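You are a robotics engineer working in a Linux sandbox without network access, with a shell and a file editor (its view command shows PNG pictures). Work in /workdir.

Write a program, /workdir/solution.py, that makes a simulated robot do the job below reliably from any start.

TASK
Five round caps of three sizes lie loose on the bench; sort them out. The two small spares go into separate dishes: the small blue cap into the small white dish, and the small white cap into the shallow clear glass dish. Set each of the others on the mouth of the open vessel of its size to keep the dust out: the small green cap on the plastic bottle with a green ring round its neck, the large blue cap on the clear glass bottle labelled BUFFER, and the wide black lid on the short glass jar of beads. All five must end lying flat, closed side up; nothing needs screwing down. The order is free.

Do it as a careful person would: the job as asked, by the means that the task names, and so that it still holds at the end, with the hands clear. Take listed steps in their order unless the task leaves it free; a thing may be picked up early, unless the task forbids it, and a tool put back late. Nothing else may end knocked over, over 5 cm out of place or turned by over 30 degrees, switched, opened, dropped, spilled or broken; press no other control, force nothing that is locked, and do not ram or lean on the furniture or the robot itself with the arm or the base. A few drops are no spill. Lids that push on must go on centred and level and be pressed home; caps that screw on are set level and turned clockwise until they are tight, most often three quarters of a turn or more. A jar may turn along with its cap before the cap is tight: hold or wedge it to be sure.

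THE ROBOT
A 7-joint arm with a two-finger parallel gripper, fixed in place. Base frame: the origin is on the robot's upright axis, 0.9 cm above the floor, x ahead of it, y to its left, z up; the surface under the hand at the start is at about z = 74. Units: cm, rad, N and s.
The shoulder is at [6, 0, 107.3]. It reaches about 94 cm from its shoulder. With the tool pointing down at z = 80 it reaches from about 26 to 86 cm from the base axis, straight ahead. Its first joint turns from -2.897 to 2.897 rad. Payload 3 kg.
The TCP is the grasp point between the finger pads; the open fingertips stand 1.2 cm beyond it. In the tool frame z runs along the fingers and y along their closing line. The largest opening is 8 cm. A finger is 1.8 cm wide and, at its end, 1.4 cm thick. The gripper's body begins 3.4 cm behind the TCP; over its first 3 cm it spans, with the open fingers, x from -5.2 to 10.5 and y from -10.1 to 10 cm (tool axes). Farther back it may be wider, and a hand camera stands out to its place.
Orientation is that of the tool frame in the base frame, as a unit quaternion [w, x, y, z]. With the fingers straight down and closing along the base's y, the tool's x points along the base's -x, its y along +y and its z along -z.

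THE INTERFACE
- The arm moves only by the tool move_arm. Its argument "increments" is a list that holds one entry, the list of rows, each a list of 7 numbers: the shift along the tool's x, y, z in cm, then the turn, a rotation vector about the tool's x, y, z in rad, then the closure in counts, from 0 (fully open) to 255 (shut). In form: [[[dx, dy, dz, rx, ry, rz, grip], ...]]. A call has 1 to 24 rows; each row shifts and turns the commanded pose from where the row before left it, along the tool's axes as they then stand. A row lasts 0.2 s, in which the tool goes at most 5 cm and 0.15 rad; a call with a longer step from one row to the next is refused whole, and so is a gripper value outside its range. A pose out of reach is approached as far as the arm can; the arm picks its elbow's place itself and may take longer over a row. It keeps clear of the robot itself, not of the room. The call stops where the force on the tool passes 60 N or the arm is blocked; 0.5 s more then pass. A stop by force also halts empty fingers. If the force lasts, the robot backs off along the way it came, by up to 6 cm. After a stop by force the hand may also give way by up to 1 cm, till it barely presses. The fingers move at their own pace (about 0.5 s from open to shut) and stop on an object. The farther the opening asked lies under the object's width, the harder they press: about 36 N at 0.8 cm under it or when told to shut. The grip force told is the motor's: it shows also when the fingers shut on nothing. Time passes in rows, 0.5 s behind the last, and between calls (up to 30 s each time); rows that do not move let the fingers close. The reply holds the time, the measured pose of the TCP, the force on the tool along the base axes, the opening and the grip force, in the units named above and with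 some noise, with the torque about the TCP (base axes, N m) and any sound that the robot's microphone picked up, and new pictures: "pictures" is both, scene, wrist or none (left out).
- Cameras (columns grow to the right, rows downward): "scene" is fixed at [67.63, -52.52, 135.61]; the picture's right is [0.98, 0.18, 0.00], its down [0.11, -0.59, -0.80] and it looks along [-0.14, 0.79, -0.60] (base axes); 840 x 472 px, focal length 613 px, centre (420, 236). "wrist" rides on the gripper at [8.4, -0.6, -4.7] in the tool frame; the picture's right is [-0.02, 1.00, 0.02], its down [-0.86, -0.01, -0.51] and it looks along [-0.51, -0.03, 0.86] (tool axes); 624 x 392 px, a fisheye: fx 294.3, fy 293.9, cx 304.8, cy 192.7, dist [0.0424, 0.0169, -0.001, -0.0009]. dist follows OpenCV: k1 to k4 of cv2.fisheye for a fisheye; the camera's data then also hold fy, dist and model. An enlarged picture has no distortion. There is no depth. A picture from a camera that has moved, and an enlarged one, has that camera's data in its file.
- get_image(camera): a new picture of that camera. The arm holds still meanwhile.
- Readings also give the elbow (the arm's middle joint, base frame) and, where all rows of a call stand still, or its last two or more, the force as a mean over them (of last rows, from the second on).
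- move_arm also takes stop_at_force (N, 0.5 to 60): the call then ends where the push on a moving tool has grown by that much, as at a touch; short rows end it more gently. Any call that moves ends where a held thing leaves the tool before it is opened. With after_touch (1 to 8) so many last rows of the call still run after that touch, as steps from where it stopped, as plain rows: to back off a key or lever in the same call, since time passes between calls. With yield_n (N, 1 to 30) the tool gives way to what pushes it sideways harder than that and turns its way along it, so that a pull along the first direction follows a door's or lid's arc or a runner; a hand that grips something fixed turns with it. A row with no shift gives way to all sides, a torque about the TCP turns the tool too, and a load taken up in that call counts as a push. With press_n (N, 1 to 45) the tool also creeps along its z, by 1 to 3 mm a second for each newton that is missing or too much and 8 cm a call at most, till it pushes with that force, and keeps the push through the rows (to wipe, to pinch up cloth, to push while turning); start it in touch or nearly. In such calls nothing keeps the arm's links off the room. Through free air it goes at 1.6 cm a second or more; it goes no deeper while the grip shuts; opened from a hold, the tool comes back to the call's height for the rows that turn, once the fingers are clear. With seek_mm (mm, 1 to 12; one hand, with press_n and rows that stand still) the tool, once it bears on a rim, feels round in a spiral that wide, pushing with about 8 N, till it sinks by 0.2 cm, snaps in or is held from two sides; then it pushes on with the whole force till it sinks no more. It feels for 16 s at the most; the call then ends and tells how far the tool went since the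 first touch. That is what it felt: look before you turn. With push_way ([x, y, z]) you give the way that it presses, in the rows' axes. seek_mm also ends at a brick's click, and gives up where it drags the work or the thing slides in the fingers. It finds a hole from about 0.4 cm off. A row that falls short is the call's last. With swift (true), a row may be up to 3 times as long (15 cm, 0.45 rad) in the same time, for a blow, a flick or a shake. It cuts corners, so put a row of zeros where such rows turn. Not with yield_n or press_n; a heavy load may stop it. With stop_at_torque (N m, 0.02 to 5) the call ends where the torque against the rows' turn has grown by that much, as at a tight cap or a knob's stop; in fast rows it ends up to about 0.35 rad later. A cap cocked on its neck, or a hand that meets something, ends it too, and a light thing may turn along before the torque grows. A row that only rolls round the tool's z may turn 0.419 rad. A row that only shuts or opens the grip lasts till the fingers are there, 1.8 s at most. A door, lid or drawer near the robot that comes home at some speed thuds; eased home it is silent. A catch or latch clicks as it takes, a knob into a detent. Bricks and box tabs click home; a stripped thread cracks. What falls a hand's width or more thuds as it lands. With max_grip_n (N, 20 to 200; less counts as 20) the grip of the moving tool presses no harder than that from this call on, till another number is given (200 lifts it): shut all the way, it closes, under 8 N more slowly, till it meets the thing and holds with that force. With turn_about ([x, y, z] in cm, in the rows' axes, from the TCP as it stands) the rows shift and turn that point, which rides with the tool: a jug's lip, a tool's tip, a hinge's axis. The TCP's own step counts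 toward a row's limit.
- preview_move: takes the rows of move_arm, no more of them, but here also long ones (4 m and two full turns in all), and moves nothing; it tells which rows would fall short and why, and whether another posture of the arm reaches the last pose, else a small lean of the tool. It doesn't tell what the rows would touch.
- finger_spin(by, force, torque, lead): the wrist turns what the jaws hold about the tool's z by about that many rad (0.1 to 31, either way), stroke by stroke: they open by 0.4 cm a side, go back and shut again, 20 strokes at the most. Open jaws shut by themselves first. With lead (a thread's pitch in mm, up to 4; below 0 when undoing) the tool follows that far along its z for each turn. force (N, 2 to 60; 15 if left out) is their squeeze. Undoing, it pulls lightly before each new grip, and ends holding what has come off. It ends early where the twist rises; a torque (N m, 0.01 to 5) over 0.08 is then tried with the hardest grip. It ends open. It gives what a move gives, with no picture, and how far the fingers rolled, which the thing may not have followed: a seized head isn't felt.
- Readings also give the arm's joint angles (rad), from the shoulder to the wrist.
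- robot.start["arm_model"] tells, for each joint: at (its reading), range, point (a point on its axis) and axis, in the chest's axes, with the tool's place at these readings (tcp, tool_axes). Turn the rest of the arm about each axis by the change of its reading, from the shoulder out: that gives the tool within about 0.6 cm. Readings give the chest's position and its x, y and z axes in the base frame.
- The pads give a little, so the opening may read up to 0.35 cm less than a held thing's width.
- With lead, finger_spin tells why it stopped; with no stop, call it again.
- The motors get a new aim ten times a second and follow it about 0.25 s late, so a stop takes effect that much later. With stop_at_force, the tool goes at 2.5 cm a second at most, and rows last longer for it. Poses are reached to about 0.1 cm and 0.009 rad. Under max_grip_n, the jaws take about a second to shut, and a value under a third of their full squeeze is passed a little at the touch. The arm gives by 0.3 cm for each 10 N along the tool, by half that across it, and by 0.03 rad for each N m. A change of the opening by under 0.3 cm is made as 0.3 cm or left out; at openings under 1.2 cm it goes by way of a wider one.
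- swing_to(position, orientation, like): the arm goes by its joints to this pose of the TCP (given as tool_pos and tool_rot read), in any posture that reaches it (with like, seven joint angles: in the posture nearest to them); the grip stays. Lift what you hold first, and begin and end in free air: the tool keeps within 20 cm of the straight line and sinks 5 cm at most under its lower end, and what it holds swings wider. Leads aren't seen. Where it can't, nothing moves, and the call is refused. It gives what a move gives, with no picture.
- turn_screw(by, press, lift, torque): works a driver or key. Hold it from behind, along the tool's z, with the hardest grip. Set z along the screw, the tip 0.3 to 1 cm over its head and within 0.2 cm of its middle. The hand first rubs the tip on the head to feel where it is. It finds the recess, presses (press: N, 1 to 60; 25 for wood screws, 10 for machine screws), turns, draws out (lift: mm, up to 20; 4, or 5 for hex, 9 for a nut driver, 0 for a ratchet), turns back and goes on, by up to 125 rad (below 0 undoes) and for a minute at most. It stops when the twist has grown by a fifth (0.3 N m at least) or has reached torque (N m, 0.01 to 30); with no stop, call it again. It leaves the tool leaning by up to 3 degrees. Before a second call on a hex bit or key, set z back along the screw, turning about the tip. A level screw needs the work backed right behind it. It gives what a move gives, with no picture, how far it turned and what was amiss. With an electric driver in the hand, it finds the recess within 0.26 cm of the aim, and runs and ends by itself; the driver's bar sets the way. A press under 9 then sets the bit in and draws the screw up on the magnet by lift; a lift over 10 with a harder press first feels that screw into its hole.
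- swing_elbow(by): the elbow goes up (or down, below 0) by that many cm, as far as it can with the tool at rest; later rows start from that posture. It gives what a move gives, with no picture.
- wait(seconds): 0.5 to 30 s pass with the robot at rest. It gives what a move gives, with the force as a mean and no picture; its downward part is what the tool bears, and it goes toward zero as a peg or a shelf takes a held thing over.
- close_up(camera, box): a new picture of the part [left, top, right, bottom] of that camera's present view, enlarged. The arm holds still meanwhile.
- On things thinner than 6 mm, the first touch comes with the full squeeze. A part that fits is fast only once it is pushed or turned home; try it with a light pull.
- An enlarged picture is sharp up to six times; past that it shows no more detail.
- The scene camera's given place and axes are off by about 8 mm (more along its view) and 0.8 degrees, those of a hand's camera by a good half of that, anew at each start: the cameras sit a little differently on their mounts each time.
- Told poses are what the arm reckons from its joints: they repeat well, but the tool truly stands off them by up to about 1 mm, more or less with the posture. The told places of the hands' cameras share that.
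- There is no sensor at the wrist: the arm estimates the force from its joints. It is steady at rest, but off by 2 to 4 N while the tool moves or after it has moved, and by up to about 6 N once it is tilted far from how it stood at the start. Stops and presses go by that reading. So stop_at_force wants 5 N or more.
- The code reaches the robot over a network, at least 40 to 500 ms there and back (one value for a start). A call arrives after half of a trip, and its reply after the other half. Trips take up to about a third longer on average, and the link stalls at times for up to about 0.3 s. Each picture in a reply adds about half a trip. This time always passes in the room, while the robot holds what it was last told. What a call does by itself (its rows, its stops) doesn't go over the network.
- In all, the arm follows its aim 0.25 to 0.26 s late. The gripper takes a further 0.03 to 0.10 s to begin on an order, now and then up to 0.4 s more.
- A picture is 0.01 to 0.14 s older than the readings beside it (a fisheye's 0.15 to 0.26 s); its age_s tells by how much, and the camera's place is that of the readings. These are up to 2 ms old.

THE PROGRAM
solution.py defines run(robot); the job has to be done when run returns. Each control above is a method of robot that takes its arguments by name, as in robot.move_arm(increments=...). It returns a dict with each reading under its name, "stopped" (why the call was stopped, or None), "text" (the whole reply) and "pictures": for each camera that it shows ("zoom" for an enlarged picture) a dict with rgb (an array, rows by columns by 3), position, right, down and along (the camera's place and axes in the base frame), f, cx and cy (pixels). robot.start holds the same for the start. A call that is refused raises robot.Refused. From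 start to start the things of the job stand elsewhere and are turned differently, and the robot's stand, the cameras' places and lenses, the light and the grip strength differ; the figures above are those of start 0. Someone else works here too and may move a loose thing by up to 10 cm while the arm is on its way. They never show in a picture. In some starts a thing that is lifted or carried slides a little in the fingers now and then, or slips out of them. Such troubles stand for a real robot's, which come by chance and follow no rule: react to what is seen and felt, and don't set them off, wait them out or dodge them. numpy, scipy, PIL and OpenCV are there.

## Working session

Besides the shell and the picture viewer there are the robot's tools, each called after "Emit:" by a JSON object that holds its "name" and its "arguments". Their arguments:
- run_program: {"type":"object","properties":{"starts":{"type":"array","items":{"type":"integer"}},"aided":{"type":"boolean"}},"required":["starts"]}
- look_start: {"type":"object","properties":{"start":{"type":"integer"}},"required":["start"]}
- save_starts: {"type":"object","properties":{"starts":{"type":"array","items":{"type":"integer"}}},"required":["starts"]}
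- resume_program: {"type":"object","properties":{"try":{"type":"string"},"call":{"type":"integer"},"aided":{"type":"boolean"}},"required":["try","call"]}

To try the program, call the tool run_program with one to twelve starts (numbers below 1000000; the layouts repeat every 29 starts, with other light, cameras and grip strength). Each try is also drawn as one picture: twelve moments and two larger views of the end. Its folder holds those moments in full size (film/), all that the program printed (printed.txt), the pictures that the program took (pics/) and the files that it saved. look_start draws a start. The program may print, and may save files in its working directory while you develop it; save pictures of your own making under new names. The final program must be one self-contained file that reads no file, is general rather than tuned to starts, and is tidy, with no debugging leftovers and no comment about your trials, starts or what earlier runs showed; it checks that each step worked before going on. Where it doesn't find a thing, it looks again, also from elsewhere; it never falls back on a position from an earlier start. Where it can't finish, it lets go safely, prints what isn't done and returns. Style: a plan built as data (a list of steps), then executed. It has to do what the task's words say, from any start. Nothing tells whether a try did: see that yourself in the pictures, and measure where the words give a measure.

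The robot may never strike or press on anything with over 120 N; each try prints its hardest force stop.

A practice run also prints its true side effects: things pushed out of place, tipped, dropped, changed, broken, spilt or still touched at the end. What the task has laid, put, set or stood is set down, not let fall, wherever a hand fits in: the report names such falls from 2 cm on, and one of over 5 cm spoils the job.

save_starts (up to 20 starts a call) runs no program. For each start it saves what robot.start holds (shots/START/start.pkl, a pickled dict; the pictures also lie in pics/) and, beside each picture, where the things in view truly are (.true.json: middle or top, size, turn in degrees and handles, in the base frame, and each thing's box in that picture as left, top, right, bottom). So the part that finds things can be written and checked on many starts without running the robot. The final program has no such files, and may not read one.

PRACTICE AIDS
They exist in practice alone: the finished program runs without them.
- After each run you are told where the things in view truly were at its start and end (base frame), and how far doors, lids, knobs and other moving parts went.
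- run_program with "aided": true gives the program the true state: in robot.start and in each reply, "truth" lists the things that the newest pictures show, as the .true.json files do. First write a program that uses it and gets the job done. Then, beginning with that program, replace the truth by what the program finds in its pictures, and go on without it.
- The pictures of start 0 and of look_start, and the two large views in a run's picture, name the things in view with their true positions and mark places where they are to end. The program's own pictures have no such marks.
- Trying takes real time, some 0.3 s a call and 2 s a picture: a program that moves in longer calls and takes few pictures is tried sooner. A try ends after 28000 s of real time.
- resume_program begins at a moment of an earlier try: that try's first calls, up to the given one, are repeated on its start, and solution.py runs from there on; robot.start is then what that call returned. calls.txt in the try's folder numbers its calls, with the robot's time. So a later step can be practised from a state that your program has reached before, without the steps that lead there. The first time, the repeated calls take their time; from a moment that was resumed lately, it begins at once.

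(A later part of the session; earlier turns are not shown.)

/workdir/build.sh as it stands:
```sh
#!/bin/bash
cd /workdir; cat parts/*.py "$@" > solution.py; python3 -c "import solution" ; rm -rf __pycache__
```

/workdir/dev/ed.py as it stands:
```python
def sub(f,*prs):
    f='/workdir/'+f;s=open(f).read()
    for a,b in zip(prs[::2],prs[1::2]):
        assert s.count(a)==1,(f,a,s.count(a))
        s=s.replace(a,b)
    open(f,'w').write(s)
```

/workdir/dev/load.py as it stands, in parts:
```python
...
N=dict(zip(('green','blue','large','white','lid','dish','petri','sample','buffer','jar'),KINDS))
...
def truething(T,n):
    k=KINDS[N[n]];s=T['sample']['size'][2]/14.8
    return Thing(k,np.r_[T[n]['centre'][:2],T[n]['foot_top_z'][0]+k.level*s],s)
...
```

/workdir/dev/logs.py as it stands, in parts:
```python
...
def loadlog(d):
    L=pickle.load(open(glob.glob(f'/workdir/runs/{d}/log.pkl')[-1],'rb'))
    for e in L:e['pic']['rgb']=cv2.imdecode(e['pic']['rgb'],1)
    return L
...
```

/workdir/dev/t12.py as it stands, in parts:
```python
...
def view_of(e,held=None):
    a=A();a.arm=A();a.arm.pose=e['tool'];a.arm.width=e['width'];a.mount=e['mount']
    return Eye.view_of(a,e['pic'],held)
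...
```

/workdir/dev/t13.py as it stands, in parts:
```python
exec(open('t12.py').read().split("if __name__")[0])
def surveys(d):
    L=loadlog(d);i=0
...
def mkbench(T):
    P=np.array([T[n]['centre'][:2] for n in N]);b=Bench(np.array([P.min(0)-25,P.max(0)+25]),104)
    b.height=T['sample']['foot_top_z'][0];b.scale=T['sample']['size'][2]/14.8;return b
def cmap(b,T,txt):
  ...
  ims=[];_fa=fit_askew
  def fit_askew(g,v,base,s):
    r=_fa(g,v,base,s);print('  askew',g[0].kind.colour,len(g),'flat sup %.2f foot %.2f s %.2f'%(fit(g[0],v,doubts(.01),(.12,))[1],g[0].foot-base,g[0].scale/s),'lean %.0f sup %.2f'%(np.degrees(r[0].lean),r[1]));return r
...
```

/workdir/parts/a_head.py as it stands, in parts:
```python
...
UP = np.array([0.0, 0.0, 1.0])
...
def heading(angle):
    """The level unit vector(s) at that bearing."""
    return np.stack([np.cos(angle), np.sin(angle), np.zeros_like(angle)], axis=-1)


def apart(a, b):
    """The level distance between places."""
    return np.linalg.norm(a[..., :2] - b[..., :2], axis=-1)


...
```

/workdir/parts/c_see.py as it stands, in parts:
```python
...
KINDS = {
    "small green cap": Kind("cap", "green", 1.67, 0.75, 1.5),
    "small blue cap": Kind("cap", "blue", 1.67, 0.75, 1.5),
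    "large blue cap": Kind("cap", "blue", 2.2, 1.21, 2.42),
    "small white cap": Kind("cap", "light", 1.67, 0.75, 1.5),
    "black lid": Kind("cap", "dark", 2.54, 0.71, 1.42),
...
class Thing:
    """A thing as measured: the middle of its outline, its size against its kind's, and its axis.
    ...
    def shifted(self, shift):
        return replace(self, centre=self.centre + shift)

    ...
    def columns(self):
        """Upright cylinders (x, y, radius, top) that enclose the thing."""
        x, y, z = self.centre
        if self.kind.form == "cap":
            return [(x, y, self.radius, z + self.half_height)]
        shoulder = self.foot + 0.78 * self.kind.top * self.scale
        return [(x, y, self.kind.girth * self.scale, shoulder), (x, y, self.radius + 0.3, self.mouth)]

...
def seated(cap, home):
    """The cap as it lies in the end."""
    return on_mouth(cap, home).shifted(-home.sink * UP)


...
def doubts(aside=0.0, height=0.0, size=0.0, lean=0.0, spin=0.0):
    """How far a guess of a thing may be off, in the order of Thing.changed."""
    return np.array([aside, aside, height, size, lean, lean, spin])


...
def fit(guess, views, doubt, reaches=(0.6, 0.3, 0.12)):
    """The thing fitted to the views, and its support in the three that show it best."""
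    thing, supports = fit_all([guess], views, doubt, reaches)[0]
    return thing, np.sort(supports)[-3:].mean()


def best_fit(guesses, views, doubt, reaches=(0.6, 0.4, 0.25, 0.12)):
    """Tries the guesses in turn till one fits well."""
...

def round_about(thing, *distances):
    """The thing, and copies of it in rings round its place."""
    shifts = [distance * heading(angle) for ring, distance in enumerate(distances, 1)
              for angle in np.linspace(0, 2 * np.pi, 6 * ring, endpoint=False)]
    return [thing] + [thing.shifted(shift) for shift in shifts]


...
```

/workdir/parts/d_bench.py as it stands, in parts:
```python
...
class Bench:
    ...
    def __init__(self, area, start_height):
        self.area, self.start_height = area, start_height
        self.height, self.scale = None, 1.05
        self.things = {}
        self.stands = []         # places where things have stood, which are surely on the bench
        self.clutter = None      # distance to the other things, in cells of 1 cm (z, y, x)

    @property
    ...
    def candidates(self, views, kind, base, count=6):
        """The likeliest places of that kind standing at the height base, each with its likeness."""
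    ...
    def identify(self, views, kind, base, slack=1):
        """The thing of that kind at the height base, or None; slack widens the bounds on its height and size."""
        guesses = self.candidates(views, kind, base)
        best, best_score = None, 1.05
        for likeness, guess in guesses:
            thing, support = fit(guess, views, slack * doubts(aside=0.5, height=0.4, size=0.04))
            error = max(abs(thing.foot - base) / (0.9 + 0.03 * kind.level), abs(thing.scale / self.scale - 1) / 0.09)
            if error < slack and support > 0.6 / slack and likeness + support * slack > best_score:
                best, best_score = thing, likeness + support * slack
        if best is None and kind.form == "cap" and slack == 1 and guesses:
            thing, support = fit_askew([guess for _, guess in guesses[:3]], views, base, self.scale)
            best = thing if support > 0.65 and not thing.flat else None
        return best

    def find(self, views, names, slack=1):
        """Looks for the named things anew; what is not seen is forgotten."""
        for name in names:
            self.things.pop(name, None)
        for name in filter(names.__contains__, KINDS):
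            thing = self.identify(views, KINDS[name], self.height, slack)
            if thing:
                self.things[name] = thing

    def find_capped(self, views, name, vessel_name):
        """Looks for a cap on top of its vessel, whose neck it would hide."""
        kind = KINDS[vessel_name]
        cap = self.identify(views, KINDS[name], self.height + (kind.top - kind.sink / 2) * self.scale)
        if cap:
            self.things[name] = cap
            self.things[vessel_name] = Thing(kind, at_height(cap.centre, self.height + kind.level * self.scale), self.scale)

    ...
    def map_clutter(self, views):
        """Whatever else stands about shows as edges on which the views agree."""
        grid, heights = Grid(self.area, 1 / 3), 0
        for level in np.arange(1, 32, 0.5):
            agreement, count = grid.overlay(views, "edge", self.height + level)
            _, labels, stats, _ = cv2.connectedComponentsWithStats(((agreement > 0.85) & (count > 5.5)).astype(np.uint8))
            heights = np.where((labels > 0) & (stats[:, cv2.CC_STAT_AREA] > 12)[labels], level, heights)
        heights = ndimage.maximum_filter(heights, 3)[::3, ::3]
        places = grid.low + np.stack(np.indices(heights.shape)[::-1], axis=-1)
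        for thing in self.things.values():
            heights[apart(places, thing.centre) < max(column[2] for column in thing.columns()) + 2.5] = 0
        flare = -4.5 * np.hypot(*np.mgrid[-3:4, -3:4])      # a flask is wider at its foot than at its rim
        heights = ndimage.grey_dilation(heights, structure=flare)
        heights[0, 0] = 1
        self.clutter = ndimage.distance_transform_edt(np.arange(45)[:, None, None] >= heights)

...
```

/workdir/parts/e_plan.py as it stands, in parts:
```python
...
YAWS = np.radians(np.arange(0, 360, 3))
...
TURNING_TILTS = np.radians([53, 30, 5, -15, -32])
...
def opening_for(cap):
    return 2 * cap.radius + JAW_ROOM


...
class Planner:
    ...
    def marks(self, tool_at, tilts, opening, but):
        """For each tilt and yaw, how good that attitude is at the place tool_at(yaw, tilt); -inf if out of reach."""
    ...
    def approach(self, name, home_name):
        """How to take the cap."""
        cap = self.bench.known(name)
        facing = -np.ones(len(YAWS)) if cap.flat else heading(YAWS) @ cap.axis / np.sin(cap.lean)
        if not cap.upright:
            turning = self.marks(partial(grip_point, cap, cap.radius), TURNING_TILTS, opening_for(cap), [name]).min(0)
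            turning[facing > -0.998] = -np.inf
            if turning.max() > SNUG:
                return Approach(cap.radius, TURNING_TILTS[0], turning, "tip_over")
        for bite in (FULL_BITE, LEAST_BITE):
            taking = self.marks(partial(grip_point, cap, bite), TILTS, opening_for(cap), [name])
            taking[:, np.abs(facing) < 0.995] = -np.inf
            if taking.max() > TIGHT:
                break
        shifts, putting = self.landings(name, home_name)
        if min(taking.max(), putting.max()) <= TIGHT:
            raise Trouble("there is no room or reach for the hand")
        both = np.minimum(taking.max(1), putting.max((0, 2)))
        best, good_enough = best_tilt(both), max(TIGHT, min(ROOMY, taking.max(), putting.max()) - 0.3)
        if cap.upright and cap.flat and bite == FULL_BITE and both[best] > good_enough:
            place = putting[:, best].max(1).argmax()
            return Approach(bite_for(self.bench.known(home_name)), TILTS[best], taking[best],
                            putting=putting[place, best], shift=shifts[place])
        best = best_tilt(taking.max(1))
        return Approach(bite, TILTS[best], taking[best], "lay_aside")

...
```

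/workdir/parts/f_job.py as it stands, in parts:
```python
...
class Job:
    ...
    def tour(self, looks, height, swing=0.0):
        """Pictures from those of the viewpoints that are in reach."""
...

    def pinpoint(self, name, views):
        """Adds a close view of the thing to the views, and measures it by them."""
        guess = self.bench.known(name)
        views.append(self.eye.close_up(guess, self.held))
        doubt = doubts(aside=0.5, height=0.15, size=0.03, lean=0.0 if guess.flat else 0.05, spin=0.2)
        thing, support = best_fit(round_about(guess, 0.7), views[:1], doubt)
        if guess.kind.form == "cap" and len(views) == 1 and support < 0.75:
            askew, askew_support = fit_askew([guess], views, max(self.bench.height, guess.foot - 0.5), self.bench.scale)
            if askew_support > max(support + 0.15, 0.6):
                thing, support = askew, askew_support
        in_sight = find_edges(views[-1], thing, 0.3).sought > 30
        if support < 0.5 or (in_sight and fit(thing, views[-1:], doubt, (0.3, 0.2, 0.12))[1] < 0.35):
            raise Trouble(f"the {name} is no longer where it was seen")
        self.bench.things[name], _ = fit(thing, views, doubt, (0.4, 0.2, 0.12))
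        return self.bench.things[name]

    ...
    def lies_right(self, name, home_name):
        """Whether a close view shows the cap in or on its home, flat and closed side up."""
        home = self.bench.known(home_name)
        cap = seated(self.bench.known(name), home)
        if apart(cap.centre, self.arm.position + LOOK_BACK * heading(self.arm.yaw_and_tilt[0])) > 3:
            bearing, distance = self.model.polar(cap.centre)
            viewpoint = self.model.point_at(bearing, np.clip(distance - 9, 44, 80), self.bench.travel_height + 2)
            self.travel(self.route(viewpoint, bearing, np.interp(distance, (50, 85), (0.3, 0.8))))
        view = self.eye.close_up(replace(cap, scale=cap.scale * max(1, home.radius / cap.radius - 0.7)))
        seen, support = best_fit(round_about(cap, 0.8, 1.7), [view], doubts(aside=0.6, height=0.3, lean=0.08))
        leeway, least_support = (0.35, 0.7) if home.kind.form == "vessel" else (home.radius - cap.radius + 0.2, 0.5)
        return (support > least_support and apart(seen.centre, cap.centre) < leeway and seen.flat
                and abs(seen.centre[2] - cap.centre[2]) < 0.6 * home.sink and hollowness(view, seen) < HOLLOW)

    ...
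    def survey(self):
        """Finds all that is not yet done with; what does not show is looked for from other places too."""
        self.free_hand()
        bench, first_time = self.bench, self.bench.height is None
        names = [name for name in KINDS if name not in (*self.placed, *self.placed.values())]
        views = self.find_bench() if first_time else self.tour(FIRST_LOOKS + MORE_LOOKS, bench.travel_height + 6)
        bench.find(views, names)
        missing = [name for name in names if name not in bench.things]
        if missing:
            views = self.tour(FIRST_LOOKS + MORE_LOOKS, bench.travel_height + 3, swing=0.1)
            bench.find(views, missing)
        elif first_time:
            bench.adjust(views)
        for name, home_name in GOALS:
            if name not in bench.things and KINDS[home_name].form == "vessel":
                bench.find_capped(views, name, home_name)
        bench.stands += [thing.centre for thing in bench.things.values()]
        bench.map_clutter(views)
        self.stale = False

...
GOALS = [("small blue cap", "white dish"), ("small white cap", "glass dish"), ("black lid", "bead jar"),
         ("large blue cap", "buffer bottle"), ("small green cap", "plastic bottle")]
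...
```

```bash
cd /workdir && cp -r parts dev/old/parts_v3 && cd dev && cat > e20.py <<'E'
from ed import sub
s=open('/workdir/parts/c_see.py').read()
old=s[s.index('def fit_askew'):s.index('def round_about')]
sub('parts/c_see.py',old,'''def or_askew(cap, support, views, floor, scale):
    """The cap and its support; or, if it fits clearly better, one that leans on something or stands on its edge there."""
    if support > 0.86:
        return cap, support
    guesses = [Thing(cap.kind, cap.centre, scale, np.cos(lean) * UP + np.sin(lean) * heading(yaw))
               for lean, spacing in ((0.5, 60), (np.pi / 2, 30)) for yaw in np.radians(spacing * np.arange(6))]
    fits = [fit(guess.shifted(max(0, floor + guess.half_height - cap.centre[2]) * UP), views,
                doubts(aside=0.7, height=0.3, size=0.01, lean=0.2, spin=0.3), (0.6, 0.4, 0.25, 0.12)) for guess in guesses]
    askew, askew_support = max(fits, key=lambda pair: pair[1])
    return (askew, askew_support) if askew_support > max(support + 0.12, 0.72) and not askew.flat else (cap, support)


''')
s=open('/workdir/parts/d_bench.py').read()
old=s[s.index('        guesses = self.candidates(views, kind, base)'):s.index('    def find(self')]
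sub('parts/d_bench.py',old,'''        best, best_score = None, 1.05
        for rank, (likeness, guess) in enumerate(self.candidates(views, kind, base)):
            thing, support = fit(guess, views, slack * doubts(aside=0.5, height=0.4, size=0.04))
            if kind.form == "cap" and slack == 1 and rank < 3:
                thing, support = or_askew(thing, support, views, self.height, self.scale)
            error = max(abs(thing.foot - base) / (0.9 + 0.03 * kind.level), abs(thing.scale / self.scale - 1) / 0.09)
            if (error < slack or not thing.flat) and support > 0.6 / slack and likeness + support * slack > best_score:
                best, best_score = thing, likeness + support * slack
        return best

''',
'''        self.clutter = None      # distance to the other things, in cells of 1 cm (z, y, x)
''','''        self.skyline = 0         # the heights of all else that has been seen, in cells of 1 cm (y, x)
        self.clutter = None      # the distance to that (z, y, x)
''',
'''        heights = ndimage.maximum_filter(heights, 3)[::3, ::3]
        places = grid.low + np.stack(np.indices(heights.shape)[::-1], axis=-1)
        for thing in self.things.values():
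            heights[apart(places, thing.centre) < max(column[2] for column in thing.columns()) + 2.5] = 0
''','''        self.skyline = np.maximum(self.skyline, ndimage.maximum_filter(heights, 3)[::3, ::3])
        places = grid.low + np.stack(np.indices(self.skyline.shape)[::-1], axis=-1)
        for thing in self.things.values():
            self.skyline[apart(places, thing.centre) < max(column[2] for column in thing.columns()) + 2.5] = 0
''','ndimage.grey_dilation(heights, structure=flare)','ndimage.grey_dilation(self.skyline, structure=flare)')
sub('parts/e_plan.py','''        facing = -np.ones(len(YAWS)) if cap.flat else heading(YAWS) @ cap.axis / np.sin(cap.lean)
        if not cap.upright:
            turning = self.marks(partial(grip_point, cap, cap.radius), TURNING_TILTS, opening_for(cap), [name]).min(0)
            turning[facing > -0.998] = -np.inf
''','''        toward, skew = (heading(YAWS + angle) @ cap.axis * (not cap.flat) for angle in (0, np.pi / 2))
        if not cap.upright:
            turning = self.marks(partial(grip_point, cap, cap.radius), TURNING_TILTS, opening_for(cap), [name]).min(0)
            turning[(toward > 0) | (np.abs(skew) > 0.06)] = -np.inf
''','taking[:, np.abs(facing) < 0.995] = -np.inf','taking[:, np.abs(skew) > 0.1] = -np.inf')
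sub('parts/f_job.py','''        if guess.kind.form == "cap" and len(views) == 1 and support < 0.75:
            askew, askew_support = fit_askew([guess], views, max(self.bench.height, guess.foot - 0.5), self.bench.scale)
            if askew_support > max(support + 0.15, 0.6):
                thing, support = askew, askew_support
''','''        if guess.kind.form == "cap" and len(views) == 1:
            thing, support = or_askew(thing, support, views, self.bench.height, self.bench.scale)
''','''        leeway, least_support =''','''        seen, support = or_askew(seen, support, [view], self.bench.height, self.bench.scale)
        leeway, least_support =''',
'''        if missing:
            views = self.tour(''','''        if missing:
            bench.map_clutter(views)
            views = self.tour(''')
E
python3 e20.py && cat > t14.py <<'E'
exec(open('t13.py').read().split("\nif __name__")[0])
import time
for d in sys.argv[1:]:
    seen=set()
    try:S=list(surveys(d))
    except Exception as e:print(d,'no log');continue
    for k,(V,T) in enumerate(S):
        key=tuple((tuple(np.round(T[n]['centre'])),round(T[n]['tilt']/8)) for n in list(N)[:5])
        if key in seen or len(V)<15:continue
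        seen.add(key);t0=time.time()
        b=mkbench(T);b.find(V,list(KINDS))
        for name,hn in GOALS:
            if name not in b.things and KINDS[hn].form=='vessel':b.find_capped(V,name,hn)
        o=f'{d} s{k}'
        for n in list(N)[:5]:
            t=T[n];c=b.things.get(N[n]);tl=min(t['tilt'],180-t['tilt'])
            if c is None:o+=f' | {n} NONE({t["tilt"]})';continue
            e=np.linalg.norm(c.centre-t['centre']);l=np.degrees(c.lean)
            if e>.35 or abs(l-tl)>5:o+=f' | {n} BAD err {e:.1f} lean {l:.0f}/{tl}'
            elif tl>8:o+=f' | {n} ok {tl}'
        print(o,'%.0fs'%(time.time()-t0),flush=True)
E
(python3 t14.py 019_start11 019_start18 018_start{1,12,14} 016_start{2,12} > /tmp/a.txt 2>&1 & python3 t14.py 019_start16 019_start19 018_start{17,2,4} 016_start{1,14,8} > /tmp/b.txt 2>&1; wait; cat /tmp/a.txt /tmp/b.txt)
```

```text
Still running in the background as job /tmp/bash_jobs.1000/89a23cff9565 (pid 5309).
```

```bash
cat /tmp/a.txt /tmp/b.txt; free -g | head -2
```

```text
019_start11 s0 15s
019_start11 s1 | white ok 18 | lid ok 24 20s
019_start11 s2 | green BAD err 0.1 lean 0/7 | white ok 18 | lid ok 24 24s
019_start18 s0 16s
019_start18 s1 | lid ok 24 19s
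019_start18 s2 | lid ok 24 19s
019_start18 s3 | green ok 28 | lid ok 24 610s
018_start1 s0 14s
018_start12 s0 15s
018_start12 s1 14s
018_start12 s2 19s
019_start16 s0 14s
019_start16 s1 | white ok 38 14s
019_start16 s2 | white ok 38 14s
019_start16 s3 | large ok 25 | white ok 38 17s
019_start16 s4 | green ok 33 | large ok 25 | white ok 38 19s
019_start16 s5 | green ok 33 | large ok 25 | white ok 34 18s
019_start16 s7 | green ok 33 | white ok 34 17s
019_start16 s8 | green ok 33 19s
               total        used        free      shared  buff/cache   available
Mem:               3           1           2           0           0           2
```

```bash
tail -n +12 /tmp/a.txt; tail -n +9 /tmp/b.txt; cd /workdir/dev; cat > t16.py <<'E'
# single close views of flat caps: does or_askew raise false alarms?
exec(open('t12.py').read().split("if __name__")[0])
n_all=0
for d in sys.argv[1:]:
    try:L=loadlog(d)
    except Exception:continue
    prev=None
    for i,e in enumerate(L):
        w=e['tag'].split();first=e['tag']!=prev;prev=e['tag']
        if e['cam']!='zoom' or len(w)<2 or w[0] not in('pinpoint','confirm') or w[1] not in list(N)[:5] or not first:continue
        n=w[1];T=e['T'];t=replace(truething(T,n),centre=np.array(T[n]['centre'],float));v=view_of(e);tl=min(T[n]['tilt'],180-T[n]['tilt'])
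        f,s=best_fit(round_about(t,.7),[v],doubts(aside=.5,height=.15,size=.03) if w[0]=='pinpoint' else doubts(aside=.6,height=.3,lean=.08))
        a,sa=or_askew(f,s,[v],T['sample']['foot_top_z'][0],t.scale);n_all+=1
        if tl>8 or not a.flat:print(d,i,e['tag'],'tilt',tl,'flat %.2f -> lean %.0f sup %.2f'%(s,np.degrees(a.lean),sa),'FALSE' if tl<=8 else '',flush=True)
print(n_all)
E
A=$(ls ../runs | grep -E "^01[5-9]"); (python3 t16.py $(echo "$A" | awk 'NR%2') > /tmp/a.txt 2>&1 & python3 t16.py $(echo "$A" | awk 'NR%2==0') > /tmp/b.txt 2>&1; wait; cat /tmp/a.txt /tmp/b.txt)
```

```text
018_start14 s0 12s
018_start14 s1 12s
018_start14 s2 14s
016_start2 s0 11s
016_start2 s1 | green BAD err 5.6 lean 0/0 | blue NONE(126) 12s
016_start2 s4 11s
016_start2 s5 11s
016_start2 s7 10s
016_start12 s0 13s
016_start12 s1 | white BAD err 55.8 lean 37/3 13s
016_start12 s2 | green ok 23 17s
019_start16 42 confirm white petri tilt 38 flat 0.77 -> lean 38 sup 0.97 
019_start16 102 confirm large buffer tilt 25 flat 0.69 -> lean 26 sup 0.99 
019_start16 153 confirm green sample tilt 33 flat 0.79 -> lean 32 sup 0.92 
019_start16 198 pinpoint white tilt 38 flat 0.81 -> lean 39 sup 0.97 
019_start16 295 pinpoint large tilt 25 flat 0.64 -> lean 25 sup 1.00 
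019_start16 356 pinpoint white tilt 34 flat 0.76 -> lean 0 sup 0.76 
019_start16 358 pinpoint white tilt 34 flat 0.85 -> lean 35 sup 0.97 
019_start16 389 pinpoint lid tilt 90 flat 0.42 -> lean 89 sup 0.97 
019_start16 634 confirm lid jar tilt 0 flat 0.83 -> lean 30 sup 0.97 FALSE
019_start19 51 confirm lid jar tilt 39 flat 0.00 -> lean 0 sup 0.00 
019_start19 81 confirm large buffer tilt 31 flat 0.46 -> lean 29 sup 0.97 
019_start19 185 pinpoint lid tilt 90 flat 0.21 -> lean 90 sup 0.93 
019_start19 200 pinpoint large tilt 31 flat 0.64 -> lean 30 sup 0.97 
019_start19 244 pinpoint green tilt 90 flat 0.28 -> lean 0 sup 0.28 
197
016_start12 97 confirm green sample tilt 23 flat 0.97 -> lean 5 sup 0.97 
016_start12 122 confirm green sample tilt 23 flat 0.74 -> lean 2 sup 0.74 
016_start12 147 confirm green sample tilt 23 flat 0.72 -> lean 22 sup 0.85 
016_start12 172 confirm green sample tilt 23 flat 0.78 -> lean 2 sup 0.78 
016_start12 197 confirm green sample tilt 23 flat 0.71 -> lean 25 sup 0.83 
016_start2 133 pinpoint blue tilt 54 flat 0.07 -> lean 0 sup 0.07 
016_start2 135 pinpoint blue tilt 54 flat 0.07 -> lean 0 sup 0.07 
016_start2 147 pinpoint blue tilt 90 flat 0.25 -> lean 0 sup 0.25 
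016_start2 197 pinpoint lid tilt 90 flat 0.22 -> lean 89 sup 0.97 
019_start11 42 confirm white petri tilt 18 flat 0.84 -> lean 9 sup 0.84 
019_start11 51 confirm lid jar tilt 24 flat 0.92 -> lean 0 sup 0.92 
019_start11 113 confirm white petri tilt 18 flat 0.83 -> lean 9 sup 0.83 
019_start11 179 confirm white petri tilt 18 flat 0.83 -> lean 8 sup 0.83 
019_start11 479 confirm lid jar tilt 24 flat 0.81 -> lean 2 sup 0.81 
019_start11 481 confirm lid jar tilt 24 flat 0.81 -> lean 1 sup 0.81 
019_start11 526 confirm lid jar tilt 24 flat 0.81 -> lean 1 sup 0.81 
019_start11 592 pinpoint lid tilt 24 flat 0.00 -> lean 0 sup 0.00 
019_start11 849 confirm lid jar tilt 24 flat 0.82 -> lean 1 sup 0.82 
019_start11 851 confirm lid jar tilt 24 flat 0.83 -> lean 2 sup 0.83 
019_start18 51 confirm lid jar tilt 24 flat 0.82 -> lean 0 sup 0.82 
019_start18 153 confirm green sample tilt 28 flat 0.75 -> lean 27 sup 0.99 
019_start18 198 confirm lid jar tilt 24 flat 0.90 -> lean 4 sup 0.90 
019_start18 207 pinpoint large tilt 90 flat 0.29 -> lean 0 sup 0.29 
019_start18 222 pinpoint green tilt 28 flat 0.79 -> lean 27 sup 0.99 
019_start18 239 confirm lid jar tilt 24 flat 0.92 -> lean 4 sup 0.92 
182
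```

```bash
cd /workdir/dev; cat > t15.py <<'E'
exec(open('t13.py').read().split("\nif __name__")[0])
for d,n in(('016_start12','white'),('016_start2','blue')):
    V,T=list(surveys(d))[1];b=mkbench(T);print(T[n],b.height)
    for l,g in b.candidates(V,KINDS[N[n]],b.height):
        f,s=fit(g,V,doubts(aside=.5,height=.4,size=.04));a,sa=or_askew(f,s,V,b.height,b.scale)
        near=min(T,key=lambda k:apart(np.array(T[k]['centre']),a.centre))
        print('%.2f'%l,f.centre,'%.2f'%s,a.centre,'%.0f %.2f'%(np.degrees(a.lean),sa),near)
E
python3 t15.py; cat > t16.py <<'E'
exec(open('t12.py').read().split("if __name__")[0])
R=[]
for d in sys.argv[1:]:
    try:L=loadlog(d)
    except Exception:continue
    for i,e in enumerate(L):
        w=e['tag'].split()
        if e['cam']!='zoom' or len(w)<2 or w[0]!='confirm':continue
        n=w[1];T=e['T'];t=seated(truething(T,n),truething(T,w[2]));v=view_of(e);tl=min(T[n]['tilt'],180-T[n]['tilt'])
        if apart(t.centre,np.array(T[n]['centre']))>3:continue
        f,s=best_fit(round_about(t,.8,1.7),[v],doubts(aside=.6,height=.3,lean=.08 if n in('lid','green','large') else .25))
        R.append((n,tl,np.degrees(f.lean),s,apart(f.centre,t.centre),f.centre[2]-t.centre[2]))
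for n in list(N)[:5]:
    A=np.array([r[1:] for r in R if r[0]==n]);ok=A[A[:,0]<8]
    print(n,len(ok),'min',ok.min(0),'max',ok.max(0));print('   askew',A[A[:,0]>=8].round(2).tolist())
E
python3 t16.py $(ls ../runs | grep -E "^01[5-9]")
```

```text
{'name': 'bottle cap', 'centre': [44.7, 39.0, 110.3], 'size': [3.7, 3.7, 1.7], 'yaw': 70.0, 'tilt': 3, 'foot_top_z': [109.4, 111.2]} 82.4
0.41 [92.87 74.8  83.49] 0.36 [92.87 74.8  83.49] 0 0.36 wash bottle[69. 63.]
0.34 [91.87 51.66 82.98] 0.52 [92.1  51.64 83.69] 37 0.73 test tube[86. 44.]
0.33 [92.31 42.75 83.45] 0.31 [92.31 42.75 83.45] 0 0.31 test tube[90. 40.]
0.31 [92.17 26.53 83.14] 0.21 [92.17 26.53 83.14] 0 0.21 marker[94. 27.]
0.31 [92.24 31.31 83.19] 0.28 [92.24 31.31 83.19] 0 0.28 marker[94. 27.]
0.31 [92.11 36.32 83.41] 0.51 [92.11 36.32 83.41] 0 0.51 test tube[90. 40.]
{'name': 'bottle cap', 'centre': [80.2, 28.7, 87.2], 'size': [3.7, 3.7, 1.7], 'yaw': 151.0, 'tilt': 126, 'foot_top_z': [85.0, 89.4]} 84.1
0.33 [60.09  8.02 85.42] 0.32 [60.09  8.02 85.42] 0 0.32 large
0.25 [60.09  9.58 85.52] 0.41 [60.09  9.58 85.52] 0 0.41 large
green 23 min [ 0.    0.11  0.75  0.02 -0.23] max [0.   3.7  1.   0.19 0.11]
   askew [[23.0, 0.61, 0.9, 0.53, 0.06], [23.0, 0.84, 0.71, 0.4, 0.07], [23.0, 0.77, 0.67, 0.4, 0.18], [23.0, 1.05, 0.68, 0.42, 0.11], [23.0, 0.55, 0.68, 0.38, 0.09], [33.0, 1.35, 0.75, 0.44, 0.32], [28.0, 0.11, 0.69, 0.46, 0.28]]
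blue 65 min [ 0.    0.65  0.81  0.02 -0.51] max [ 0.   22.08  1.    0.6  -0.06]
   askew []
large 59 min [ 0.    0.05  0.89  0.02 -0.16] max [0.   1.37 1.   0.32 0.11]
   askew [[25.0, 0.89, 0.49, 0.36, -0.2], [31.0, 0.4, 0.5, 1.2, 0.03]]
white 31 min [ 0.    0.06  0.85  0.07 -0.19] max [ 0.   10.23  0.99  1.71  0.29]
   askew [[18.0, 17.74, 0.92, 2.14, 0.49], [18.0, 17.72, 0.87, 2.15, 0.53], [18.0, 17.74, 0.87, 2.14, 0.5]]
lid 43 min [ 0.    0.13  0.81  0.01 -0.32] max [0.   2.64 1.   0.17 0.12]
   askew [[24.0, 0.67, 0.9, 0.7, 0.21], [24.0, 1.07, 0.74, 0.7, 0.11], [24.0, 0.68, 0.74, 0.7, 0.07], [24.0, 0.49, 0.72, 0.71, 0.08], [24.0, 1.04, 0.71, 0.7, 0.07], [24.0, 0.75, 0.75, 0.71, 0.1], [24.0, 0.36, 0.9, 0.7, 0.07], [24.0, 3.94, 0.9, 0.73, 0.2], [24.0, 2.76, 0.9, 0.72, 0.2]]
```

```bash
cd /workdir/dev; sed -i "s/else .25))/else .08))/" t16.py; python3 t16.py $(ls ../runs | grep -E "^01[5-9]") | grep -A1 -E "^(blue|white)"
```

```text
blue 65 min [ 0.    0.09  0.74  0.02 -0.44] max [ 0.    6.41  1.    0.47 -0.07]
   askew []
--
white 31 min [ 0.    0.02  0.83  0.05 -0.19] max [0.   2.46 1.   1.71 0.29]
   askew [[18.0, 1.32, 0.55, 2.05, 0.16], [18.0, 3.11, 0.58, 2.07, 0.29], [18.0, 2.57, 0.57, 2.06, 0.3]]
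```

```bash
cd /workdir/dev && cat > e21.py <<'E'
from ed import sub
sub('parts/c_see.py','max(support + 0.12, 0.72)','max(support + 0.12, 0.8)')
sub('parts/f_job.py','''        seen, support = or_askew(seen, support, [view], self.bench.height, self.bench.scale)
        leeway, least_support = (0.35, 0.7) if home.kind.form == "vessel" else (home.radius - cap.radius + 0.2, 0.5)
        return (support > least_support and''','''        leeway = 0.35 if home.kind.form == "vessel" else home.radius - cap.radius + 0.2
        return (support > 0.68 and''')
E
python3 e21.py && cd .. && ./build.sh dev/tail.py && grep -c MISPLACED solution.py
```

```text
0
```

Emit:
{"name": "run_program", "arguments": {"starts": [21,22,23,26,28,11], "aided": true}}

```text
start 21: the program ran to its end; ended at 445 s after 317 calls; force stops 0; side effects: none; picture: runs/020_start21/film.png
truly, at the start (base frame, cm): bottle cap middle [56.3, 29.9, 74.7], turned -93.0 degrees; weighing dish middle [64.2, 5.9, 75.0], turned -136.0 degrees; bottle cap middle [28.1, 53.6, 74.7], turned -20.0 degrees; petri dish middle [9.5, 79.8, 74.6], turned -36.0 degrees; bottle cap middle [38.7, 53.0, 74.7], turned -71.0 degrees; sample bottle middle [32.2, 75.9, 81.2], turned 36.0 degrees; cap middle [37.9, 38.3, 75.1], turned -86.0 degrees; lab bottle middle [48.5, 55.0, 80.2], turned -76.0 degrees; jar lid middle [46.7, 42.9, 74.6], turned -10.0 degrees; bead jar middle [64.8, 28.6, 78.2], turned 113.0 degrees
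truly, at the end (base frame, cm): bottle cap middle [63.6, 5.7, 75.0], turned -117.0 degrees; weighing dish middle [64.1, 5.9, 75.0], turned -136.0 degrees; bottle cap middle [9.5, 79.9, 75.0], turned 46.0 degrees; petri dish middle [9.5, 79.9, 74.6], turned -36.0 degrees; bottle cap middle [32.2, 75.8, 88.4], turned -44.0 degrees; sample bottle middle [32.2, 75.8, 81.2], turned 36.0 degrees; cap middle [48.4, 55.0, 86.2], turned -88.0 degrees; lab bottle middle [48.4, 55.0, 80.2], turned -75.0 degrees; jar lid middle [64.8, 28.7, 82.4], turned -43.0 degrees; bead jar middle [64.8, 28.7, 78.2], turned 113.0 degrees; stirring rod middle [84.3, 13.1, 74.2], turned -49.0 degrees; conical flask middle [84.7, 25.2, 80.9], turned -72.0 degrees
truly, parts that move: top bench drawer slides from 0 (shut) to 438 (open) mm: 0 at the start, 0 to 0 on the way, 0 at the end; stirrer plate stir dial turns from 0 (shut) to 180 (open) degrees: 0 at the start, 0 to 0 on the way, 0 at the end; stirrer plate heat dial turns from 270 (shut) to 0 (open) degrees: 270 at the start, 270 to 270 on the way, 270 at the end; dial turns from 0 (shut) to 355 (open) degrees: 0 at the start, 0 to 0 on the way, 0 at the end; lab balance tare button slides from 0 (shut) to 2 (open) mm: -0 at the start, -0 to -0 on the way, -0 at the end; lab balance side door slides from 0 (shut) to 100 (open) mm: 0 at the start, 0 to 0 on the way, 0 at the end
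All five caps are sorted.

start 22: the program ran to its end; ended at 453 s after 329 calls; force stops 0; side effects: none; picture: runs/020_start22/film.png
truly, at the start (base frame, cm): bottle cap middle [48.0, 28.4, 77.0], turned -65.0 degrees; weighing dish middle [62.9, 17.6, 77.3], turned -72.0 degrees; bottle cap middle [18.1, 57.9, 77.0], turned -55.0 degrees; petri dish middle [6.2, 70.8, 76.9], turned -144.0 degrees; bottle cap middle [27.0, 54.3, 77.0], turned -11.0 degrees; sample bottle middle [23.5, 77.8, 83.7], turned -138.0 degrees; cap middle [33.8, 42.7, 77.4], turned -59.0 degrees; lab bottle middle [44.8, 75.1, 82.7], turned -168.0 degrees; jar lid middle [49.3, 38.2, 76.9], turned -45.0 degrees; bead jar middle [54.9, 50.4, 80.6], turned 61.0 degrees
truly, at the end (base frame, cm): bottle cap middle [63.1, 17.4, 77.3], turned -78.0 degrees; weighing dish middle [62.9, 17.5, 77.3], turned -72.0 degrees; bottle cap middle [6.3, 70.9, 77.3], turned -43.0 degrees; petri dish middle [6.2, 70.9, 76.9], turned -144.0 degrees; bottle cap middle [23.5, 77.7, 91.1], turned -2.0 degrees; sample bottle middle [23.5, 77.7, 83.7], turned -138.0 degrees; cap middle [44.8, 75.1, 88.9], turned -149.0 degrees; lab bottle middle [44.8, 75.1, 82.7], turned -169.0 degrees; jar lid middle [54.9, 50.4, 85.0], turned -27.0 degrees; bead jar middle [54.9, 50.4, 80.6], turned 61.0 degrees; conical flask middle [66.0, 41.9, 82.8], turned -84.0 degrees
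truly, parts that move: top bench drawer slides from 0 (shut) to 452 (open) mm: 0 at the start, 0 to 0 on the way, 0 at the end; stirrer plate heat dial turns from 270 (shut) to 0 (open) degrees: 270 at the start, 270 to 270 on the way, 270 at the end; stirrer plate stir dial turns from 0 (shut) to 180 (open) degrees: 0 at the start, 0 to 0 on the way, 0 at the end; dial turns from 0 (shut) to 355 (open) degrees: 0 at the start, 0 to 0 on the way, 0 at the end; lab balance tare button slides from 0 (shut) to 2 (open) mm: -0 at the start, -0 to -0 on the way, -0 at the end
All five caps are sorted.

start 23: the program ran to its end; ended at 663 s after 358 calls; force stops 0; side effects: none; picture: runs/020_start23/film.png
truly, at the start (base frame, cm): bottle cap middle [65.6, -2.1, 85.5], turned -47.0 degrees; weighing dish middle [71.1, -8.7, 85.9], turned 114.0 degrees; bottle cap middle [46.8, 30.2, 85.5], turned -12.0 degrees; petri dish middle [38.4, 44.8, 85.4], turned 144.0 degrees; bottle cap middle [44.8, 17.0, 85.5], turned -5.0 degrees; sample bottle middle [60.3, 35.6, 93.0], turned -66.0 degrees; cap middle [53.8, 19.6, 86.1], turned -46.0 degrees; lab bottle middle [66.7, 48.2, 91.8], turned 120.0 degrees; jar lid middle [56.1, 7.8, 85.5], turned -81.0 degrees; bead jar middle [79.0, -1.0, 89.6], turned -32.0 degrees
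truly, at the end (base frame, cm): bottle cap middle [71.1, -8.7, 86.0], turned -103.0 degrees; weighing dish middle [71.1, -8.7, 85.9], turned 114.0 degrees; bottle cap middle [38.3, 44.8, 86.0], turned 6.0 degrees; petri dish middle [38.4, 44.8, 85.4], turned 144.0 degrees; bottle cap middle [60.4, 35.5, 101.1], turned 3.0 degrees; sample bottle middle [60.4, 35.5, 93.0], turned -66.0 degrees; cap middle [66.7, 48.2, 98.7], turned -10.0 degrees; lab bottle middle [66.7, 48.2, 91.8], turned 120.0 degrees; jar lid middle [79.1, -1.0, 94.4], turned -81.0 degrees; bead jar middle [79.1, -1.0, 89.6], turned -32.0 degrees
truly, parts that move: stirrer plate heat dial turns from 270 (shut) to 0 (open) degrees: 270 at the start, 270 to 270 on the way, 270 at the end; stirrer plate stir dial turns from 0 (shut) to 180 (open) degrees: 0 at the start, 0 to 0 on the way, 0 at the end; lab balance tare button slides from 0 (shut) to 2 (open) mm: -0 at the start, -0 to -0 on the way, -0 at the end; lab balance side door slides from 0 (shut) to 113 (open) mm: 0 at the start, 0 to 0 on the way, 0 at the end
All five caps are sorted.

start 26: the program ran to its end; ended at 455 s after 316 calls; force stops 0; side effects: none; picture: runs/020_start26/film.png
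truly, at the start (base frame, cm): bottle cap middle [71.6, 20.1, 85.0], turned -38.0 degrees; weighing dish middle [80.9, 3.8, 85.4], turned -111.0 degrees; bottle cap middle [31.2, 36.8, 85.0], turned -21.0 degrees; petri dish middle [31.8, 58.4, 84.9], turned 80.0 degrees; bottle cap middle [40.7, 30.6, 85.0], turned 7.0 degrees; sample bottle middle [53.1, 63.8, 92.5], turned -103.0 degrees; cap middle [54.8, 28.5, 85.5], turned -47.0 degrees; lab bottle middle [58.6, 40.8, 91.3], turned 126.0 degrees; jar lid middle [62.1, 18.7, 84.9], turned -86.0 degrees; bead jar middle [68.5, 28.5, 89.0], turned -80.0 degrees
truly, at the end (base frame, cm): bottle cap middle [80.8, 3.8, 85.4], turned -100.0 degrees; weighing dish middle [80.9, 3.8, 85.4], turned -111.0 degrees; bottle cap middle [31.8, 58.4, 85.4], turned -7.0 degrees; petri dish middle [31.8, 58.4, 84.9], turned 80.0 degrees; bottle cap middle [53.1, 63.7, 100.6], turned 76.0 degrees; sample bottle middle [53.1, 63.7, 92.5], turned -103.0 degrees; cap middle [58.7, 40.8, 98.2], turned -41.0 degrees; lab bottle middle [58.7, 40.8, 91.3], turned 126.0 degrees; jar lid middle [68.5, 28.5, 93.8], turned -47.0 degrees; bead jar middle [68.5, 28.5, 89.0], turned -80.0 degrees
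truly, parts that move: stirrer plate heat dial turns from 270 (shut) to 0 (open) degrees: 270 at the start, 270 to 270 on the way, 270 at the end; stirrer plate stir dial turns from 0 (shut) to 180 (open) degrees: 0 at the start, 0 to 0 on the way, 0 at the end; top bench drawer slides from 0 (shut) to 501 (open) mm: 0 at the start, 0 to 0 on the way, 0 at the end; lab balance tare button slides from 0 (shut) to 2 (open) mm: -0 at the start, -0 to -0 on the way, -0 at the end; right glassware cupboard door turns from 0 (shut) to 108 (open) degrees: 0 at the start, 0 to 0 on the way, 0 at the end; second bench drawer slides from 0 (shut) to 501 (open) mm: 0 at the start, 0 to 0 on the way, 0 at the end; third bench drawer slides from 0 (shut) to 501 (open) mm: 0 at the start, 0 to 0 on the way, 0 at the end; left glassware cupboard door turns from 0 (shut) to 108 (open) degrees: 0 at the start, 0 to 0 on the way, 0 at the end
All five caps are sorted.

start 28: the program ran to its end; ended at 582 s after 315 calls; force stops 0; side effects: none; picture: runs/020_start28/film.png
truly, at the start (base frame, cm): bottle cap middle [48.3, 33.8, 77.5], turned 8.0 degrees; weighing dish middle [68.6, 35.4, 77.9], turned 9.0 degrees; bottle cap middle [16.2, 64.9, 77.5], turned -53.0 degrees; petri dish middle [29.0, 78.8, 77.4], turned -104.0 degrees; bottle cap middle [34.1, 59.5, 77.5], turned -57.0 degrees; sample bottle middle [36.9, 67.8, 84.2], turned -44.0 degrees; cap middle [31.1, 53.4, 78.0], turned -75.0 degrees; lab bottle middle [45.1, 63.7, 83.2], turned -43.0 degrees; jar lid middle [38.8, 49.8, 77.5], turned -101.0 degrees; bead jar middle [52.8, 57.8, 81.2], turned 89.0 degrees
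truly, at the end (base frame, cm): bottle cap middle [67.9, 35.5, 77.9], turned -31.0 degrees; weighing dish middle [68.4, 35.5, 77.9], turned 9.0 degrees; bottle cap middle [29.0, 78.8, 77.9], turned 136.0 degrees; petri dish middle [29.0, 78.9, 77.4], turned -104.0 degrees; bottle cap middle [36.8, 67.8, 91.6], turned -96.0 degrees; sample bottle middle [36.8, 67.8, 84.2], turned -44.0 degrees; cap middle [45.0, 63.7, 89.4], turned -102.0 degrees; lab bottle middle [45.0, 63.7, 83.2], turned -43.0 degrees; jar lid middle [52.8, 57.9, 85.5], turned -86.0 degrees; bead jar middle [52.8, 57.9, 81.2], turned 89.0 degrees; conical flask middle [67.9, 49.4, 83.9], turned -77.0 degrees
truly, parts that move: top bench drawer slides from 0 (shut) to 450 (open) mm: 0 at the start, 0 to 0 on the way, 0 at the end; stirrer plate stir dial turns from 0 (shut) to 180 (open) degrees: 0 at the start, 0 to 0 on the way, 0 at the end; stirrer plate heat dial turns from 270 (shut) to 0 (open) degrees: 270 at the start, 270 to 270 on the way, 270 at the end; dial turns from 0 (shut) to 355 (open) degrees: 0 at the start, 0 to 0 on the way, 0 at the end; lab balance tare button slides from 0 (shut) to 2 (open) mm: -0 at the start, -0 to -0 on the way, -0 at the end
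All five caps are sorted.

start 11: the program ran to its end; ended at 549 s after 335 calls; force stops 0; side effects: none; picture: runs/020_start11/film.png
truly, at the start (base frame, cm): bottle cap middle [57.6, 34.2, 76.4], turned -84.0 degrees; weighing dish middle [69.9, 24.9, 76.7], turned -21.0 degrees; bottle cap middle [23.7, 57.5, 76.4], turned -57.0 degrees; petri dish middle [15.1, 77.0, 76.3], turned 141.0 degrees; bottle cap middle [35.7, 54.7, 76.4], turned -1.0 degrees; sample bottle middle [27.1, 74.2, 83.1], turned 37.0 degrees; cap middle [38.5, 44.9, 76.9], turned -5.0 degrees; lab bottle middle [48.4, 52.4, 82.0], turned -41.0 degrees; jar lid middle [52.7, 45.0, 76.3], turned -84.0 degrees; bead jar middle [66.4, 38.3, 80.0], turned -70.0 degrees
truly, at the end (base frame, cm): bottle cap middle [69.4, 24.6, 76.8], turned -101.0 degrees; weighing dish middle [69.9, 24.9, 76.7], turned -21.0 degrees; bottle cap middle [15.3, 77.1, 76.8], turned -42.0 degrees; petri dish middle [15.1, 77.0, 76.3], turned 141.0 degrees; bottle cap middle [27.2, 74.1, 90.3], turned 38.0 degrees; sample bottle middle [27.2, 74.1, 83.1], turned 37.0 degrees; cap middle [48.5, 52.3, 88.2], turned -7.0 degrees; lab bottle middle [48.5, 52.3, 82.0], turned -41.0 degrees; jar lid middle [66.4, 38.2, 84.3], turned -126.0 degrees; bead jar middle [66.4, 38.2, 80.0], turned -70.0 degrees; conical flask middle [66.7, 48.2, 82.9], turned 2.0 degrees
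truly, parts that move: top bench drawer slides from 0 (shut) to 446 (open) mm: 0 at the start, 0 to 0 on the way, 0 at the end; stirrer plate heat dial turns from 270 (shut) to 0 (open) degrees: 270 at the start, 270 to 270 on the way, 270 at the end; stirrer plate stir dial turns from 0 (shut) to 180 (open) degrees: 0 at the start, 0 to 0 on the way, 0 at the end; left glassware cupboard door turns from 0 (shut) to 108 (open) degrees: 0 at the start, 0 to 0 on the way, 0 at the end; dial turns from 0 (shut) to 355 (open) degrees: 0 at the start, 0 to 0 on the way, 0 at the end; second bench drawer slides from 0 (shut) to 446 (open) mm: 0 at the start, 0 to 0 on the way, 0 at the end; third bench drawer slides from 0 (shut) to 446 (open) mm: 0 at the start, 0 to 0 on the way, 0 at the end; lab balance tare button slides from 0 (shut) to 2 (open) mm: -0 at the start, -0 to -0 on the way, -0 at the end
All five caps are sorted.
```

View /workdir/runs/020_start28/film.png

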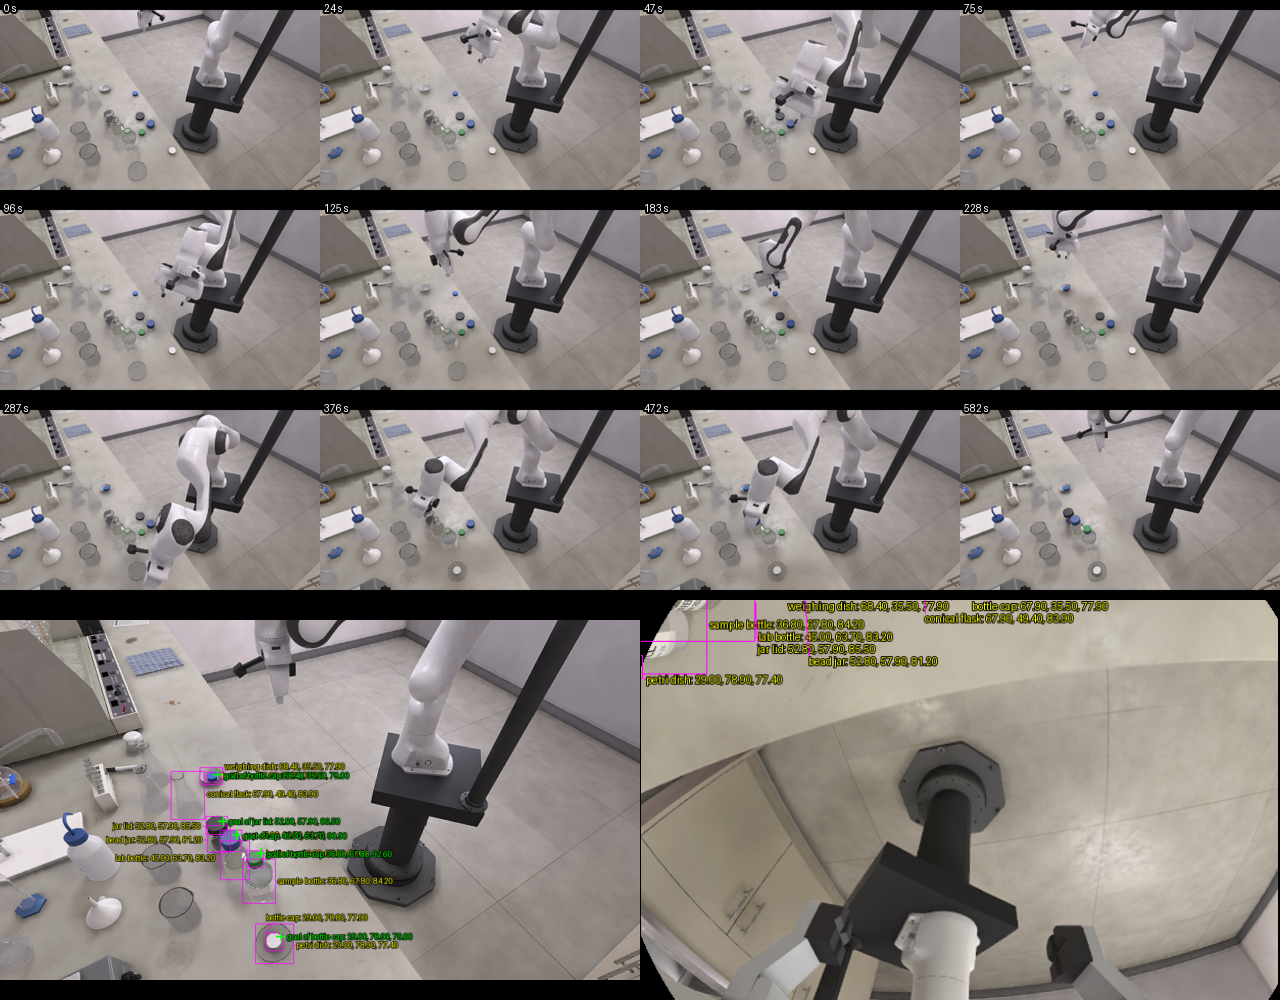

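```bash
cd /workdir; for r in runs/020*; do echo $r $(grep -h "feel" $r/out.txt | awk '{print $3}' | tr '\n' ' ') "| confirm" $(grep -h best_fit $r/out.txt | awk '{print $(NF-2)}' | sort -n | head -2) "| grip" $(grep -h check_grip $r/out.txt | awk '{print $(NF-2)}' | sort -n | head -2) "| marks" $(grep -h go_over $r/out.txt | awk '{print $NF}' | sort -n | head -2) "| pics" $(grep -h "^take blue" $r/out.txt | head -1 | awk '{print $NF}'); grep -hE "MOVED|PREVIEW|clings True|missing \['" $r/out.txt | cut -c1-200; done
```

```text
runs/020_start11 0.87 0.83 1.37 0.93 | confirm 0.79 0.81 | grip 0.74 0.94 | marks 1.13 1.49 | pics 24
   clings True sup 0.64 truth {'centre': [27.2, 74.1, 90.3], 'tilt': 0}
   clings True sup 0.64 truth {'centre': [27.2, 74.1, 90.3], 'tilt': 0}
   clings True sup 0.69 truth {'centre': [27.2, 74.1, 90.3], 'tilt': 0}
runs/020_start21 1.07 0.67 1.24 0.81 | confirm 0.86 0.88 | grip 0.92 0.94 | marks 1.47 1.49 | pics 24
runs/020_start22 0.64 0.82 -0.02 -0.04 1.36 0.83 | confirm 0.83 0.88 | grip 0.83 0.85 | marks 1.58 1.59 | pics 24
runs/020_start23 1.01 0.93 1.64 1.87 0.04 0.14 1.11 | confirm 0.85 0.96 | grip 0.58 0.63 | marks 1.52 1.54 | pics 24
runs/020_start26 0.96 0.92 1.55 0.86 | confirm 0.83 0.96 | grip 0.91 0.92 | marks 1.11 1.50 | pics 24
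runs/020_start28 0.96 0.84 1.33 0.85 | confirm 0.82 0.86 | grip 0.94 0.94 | marks 1.45 1.46 | pics 24
```

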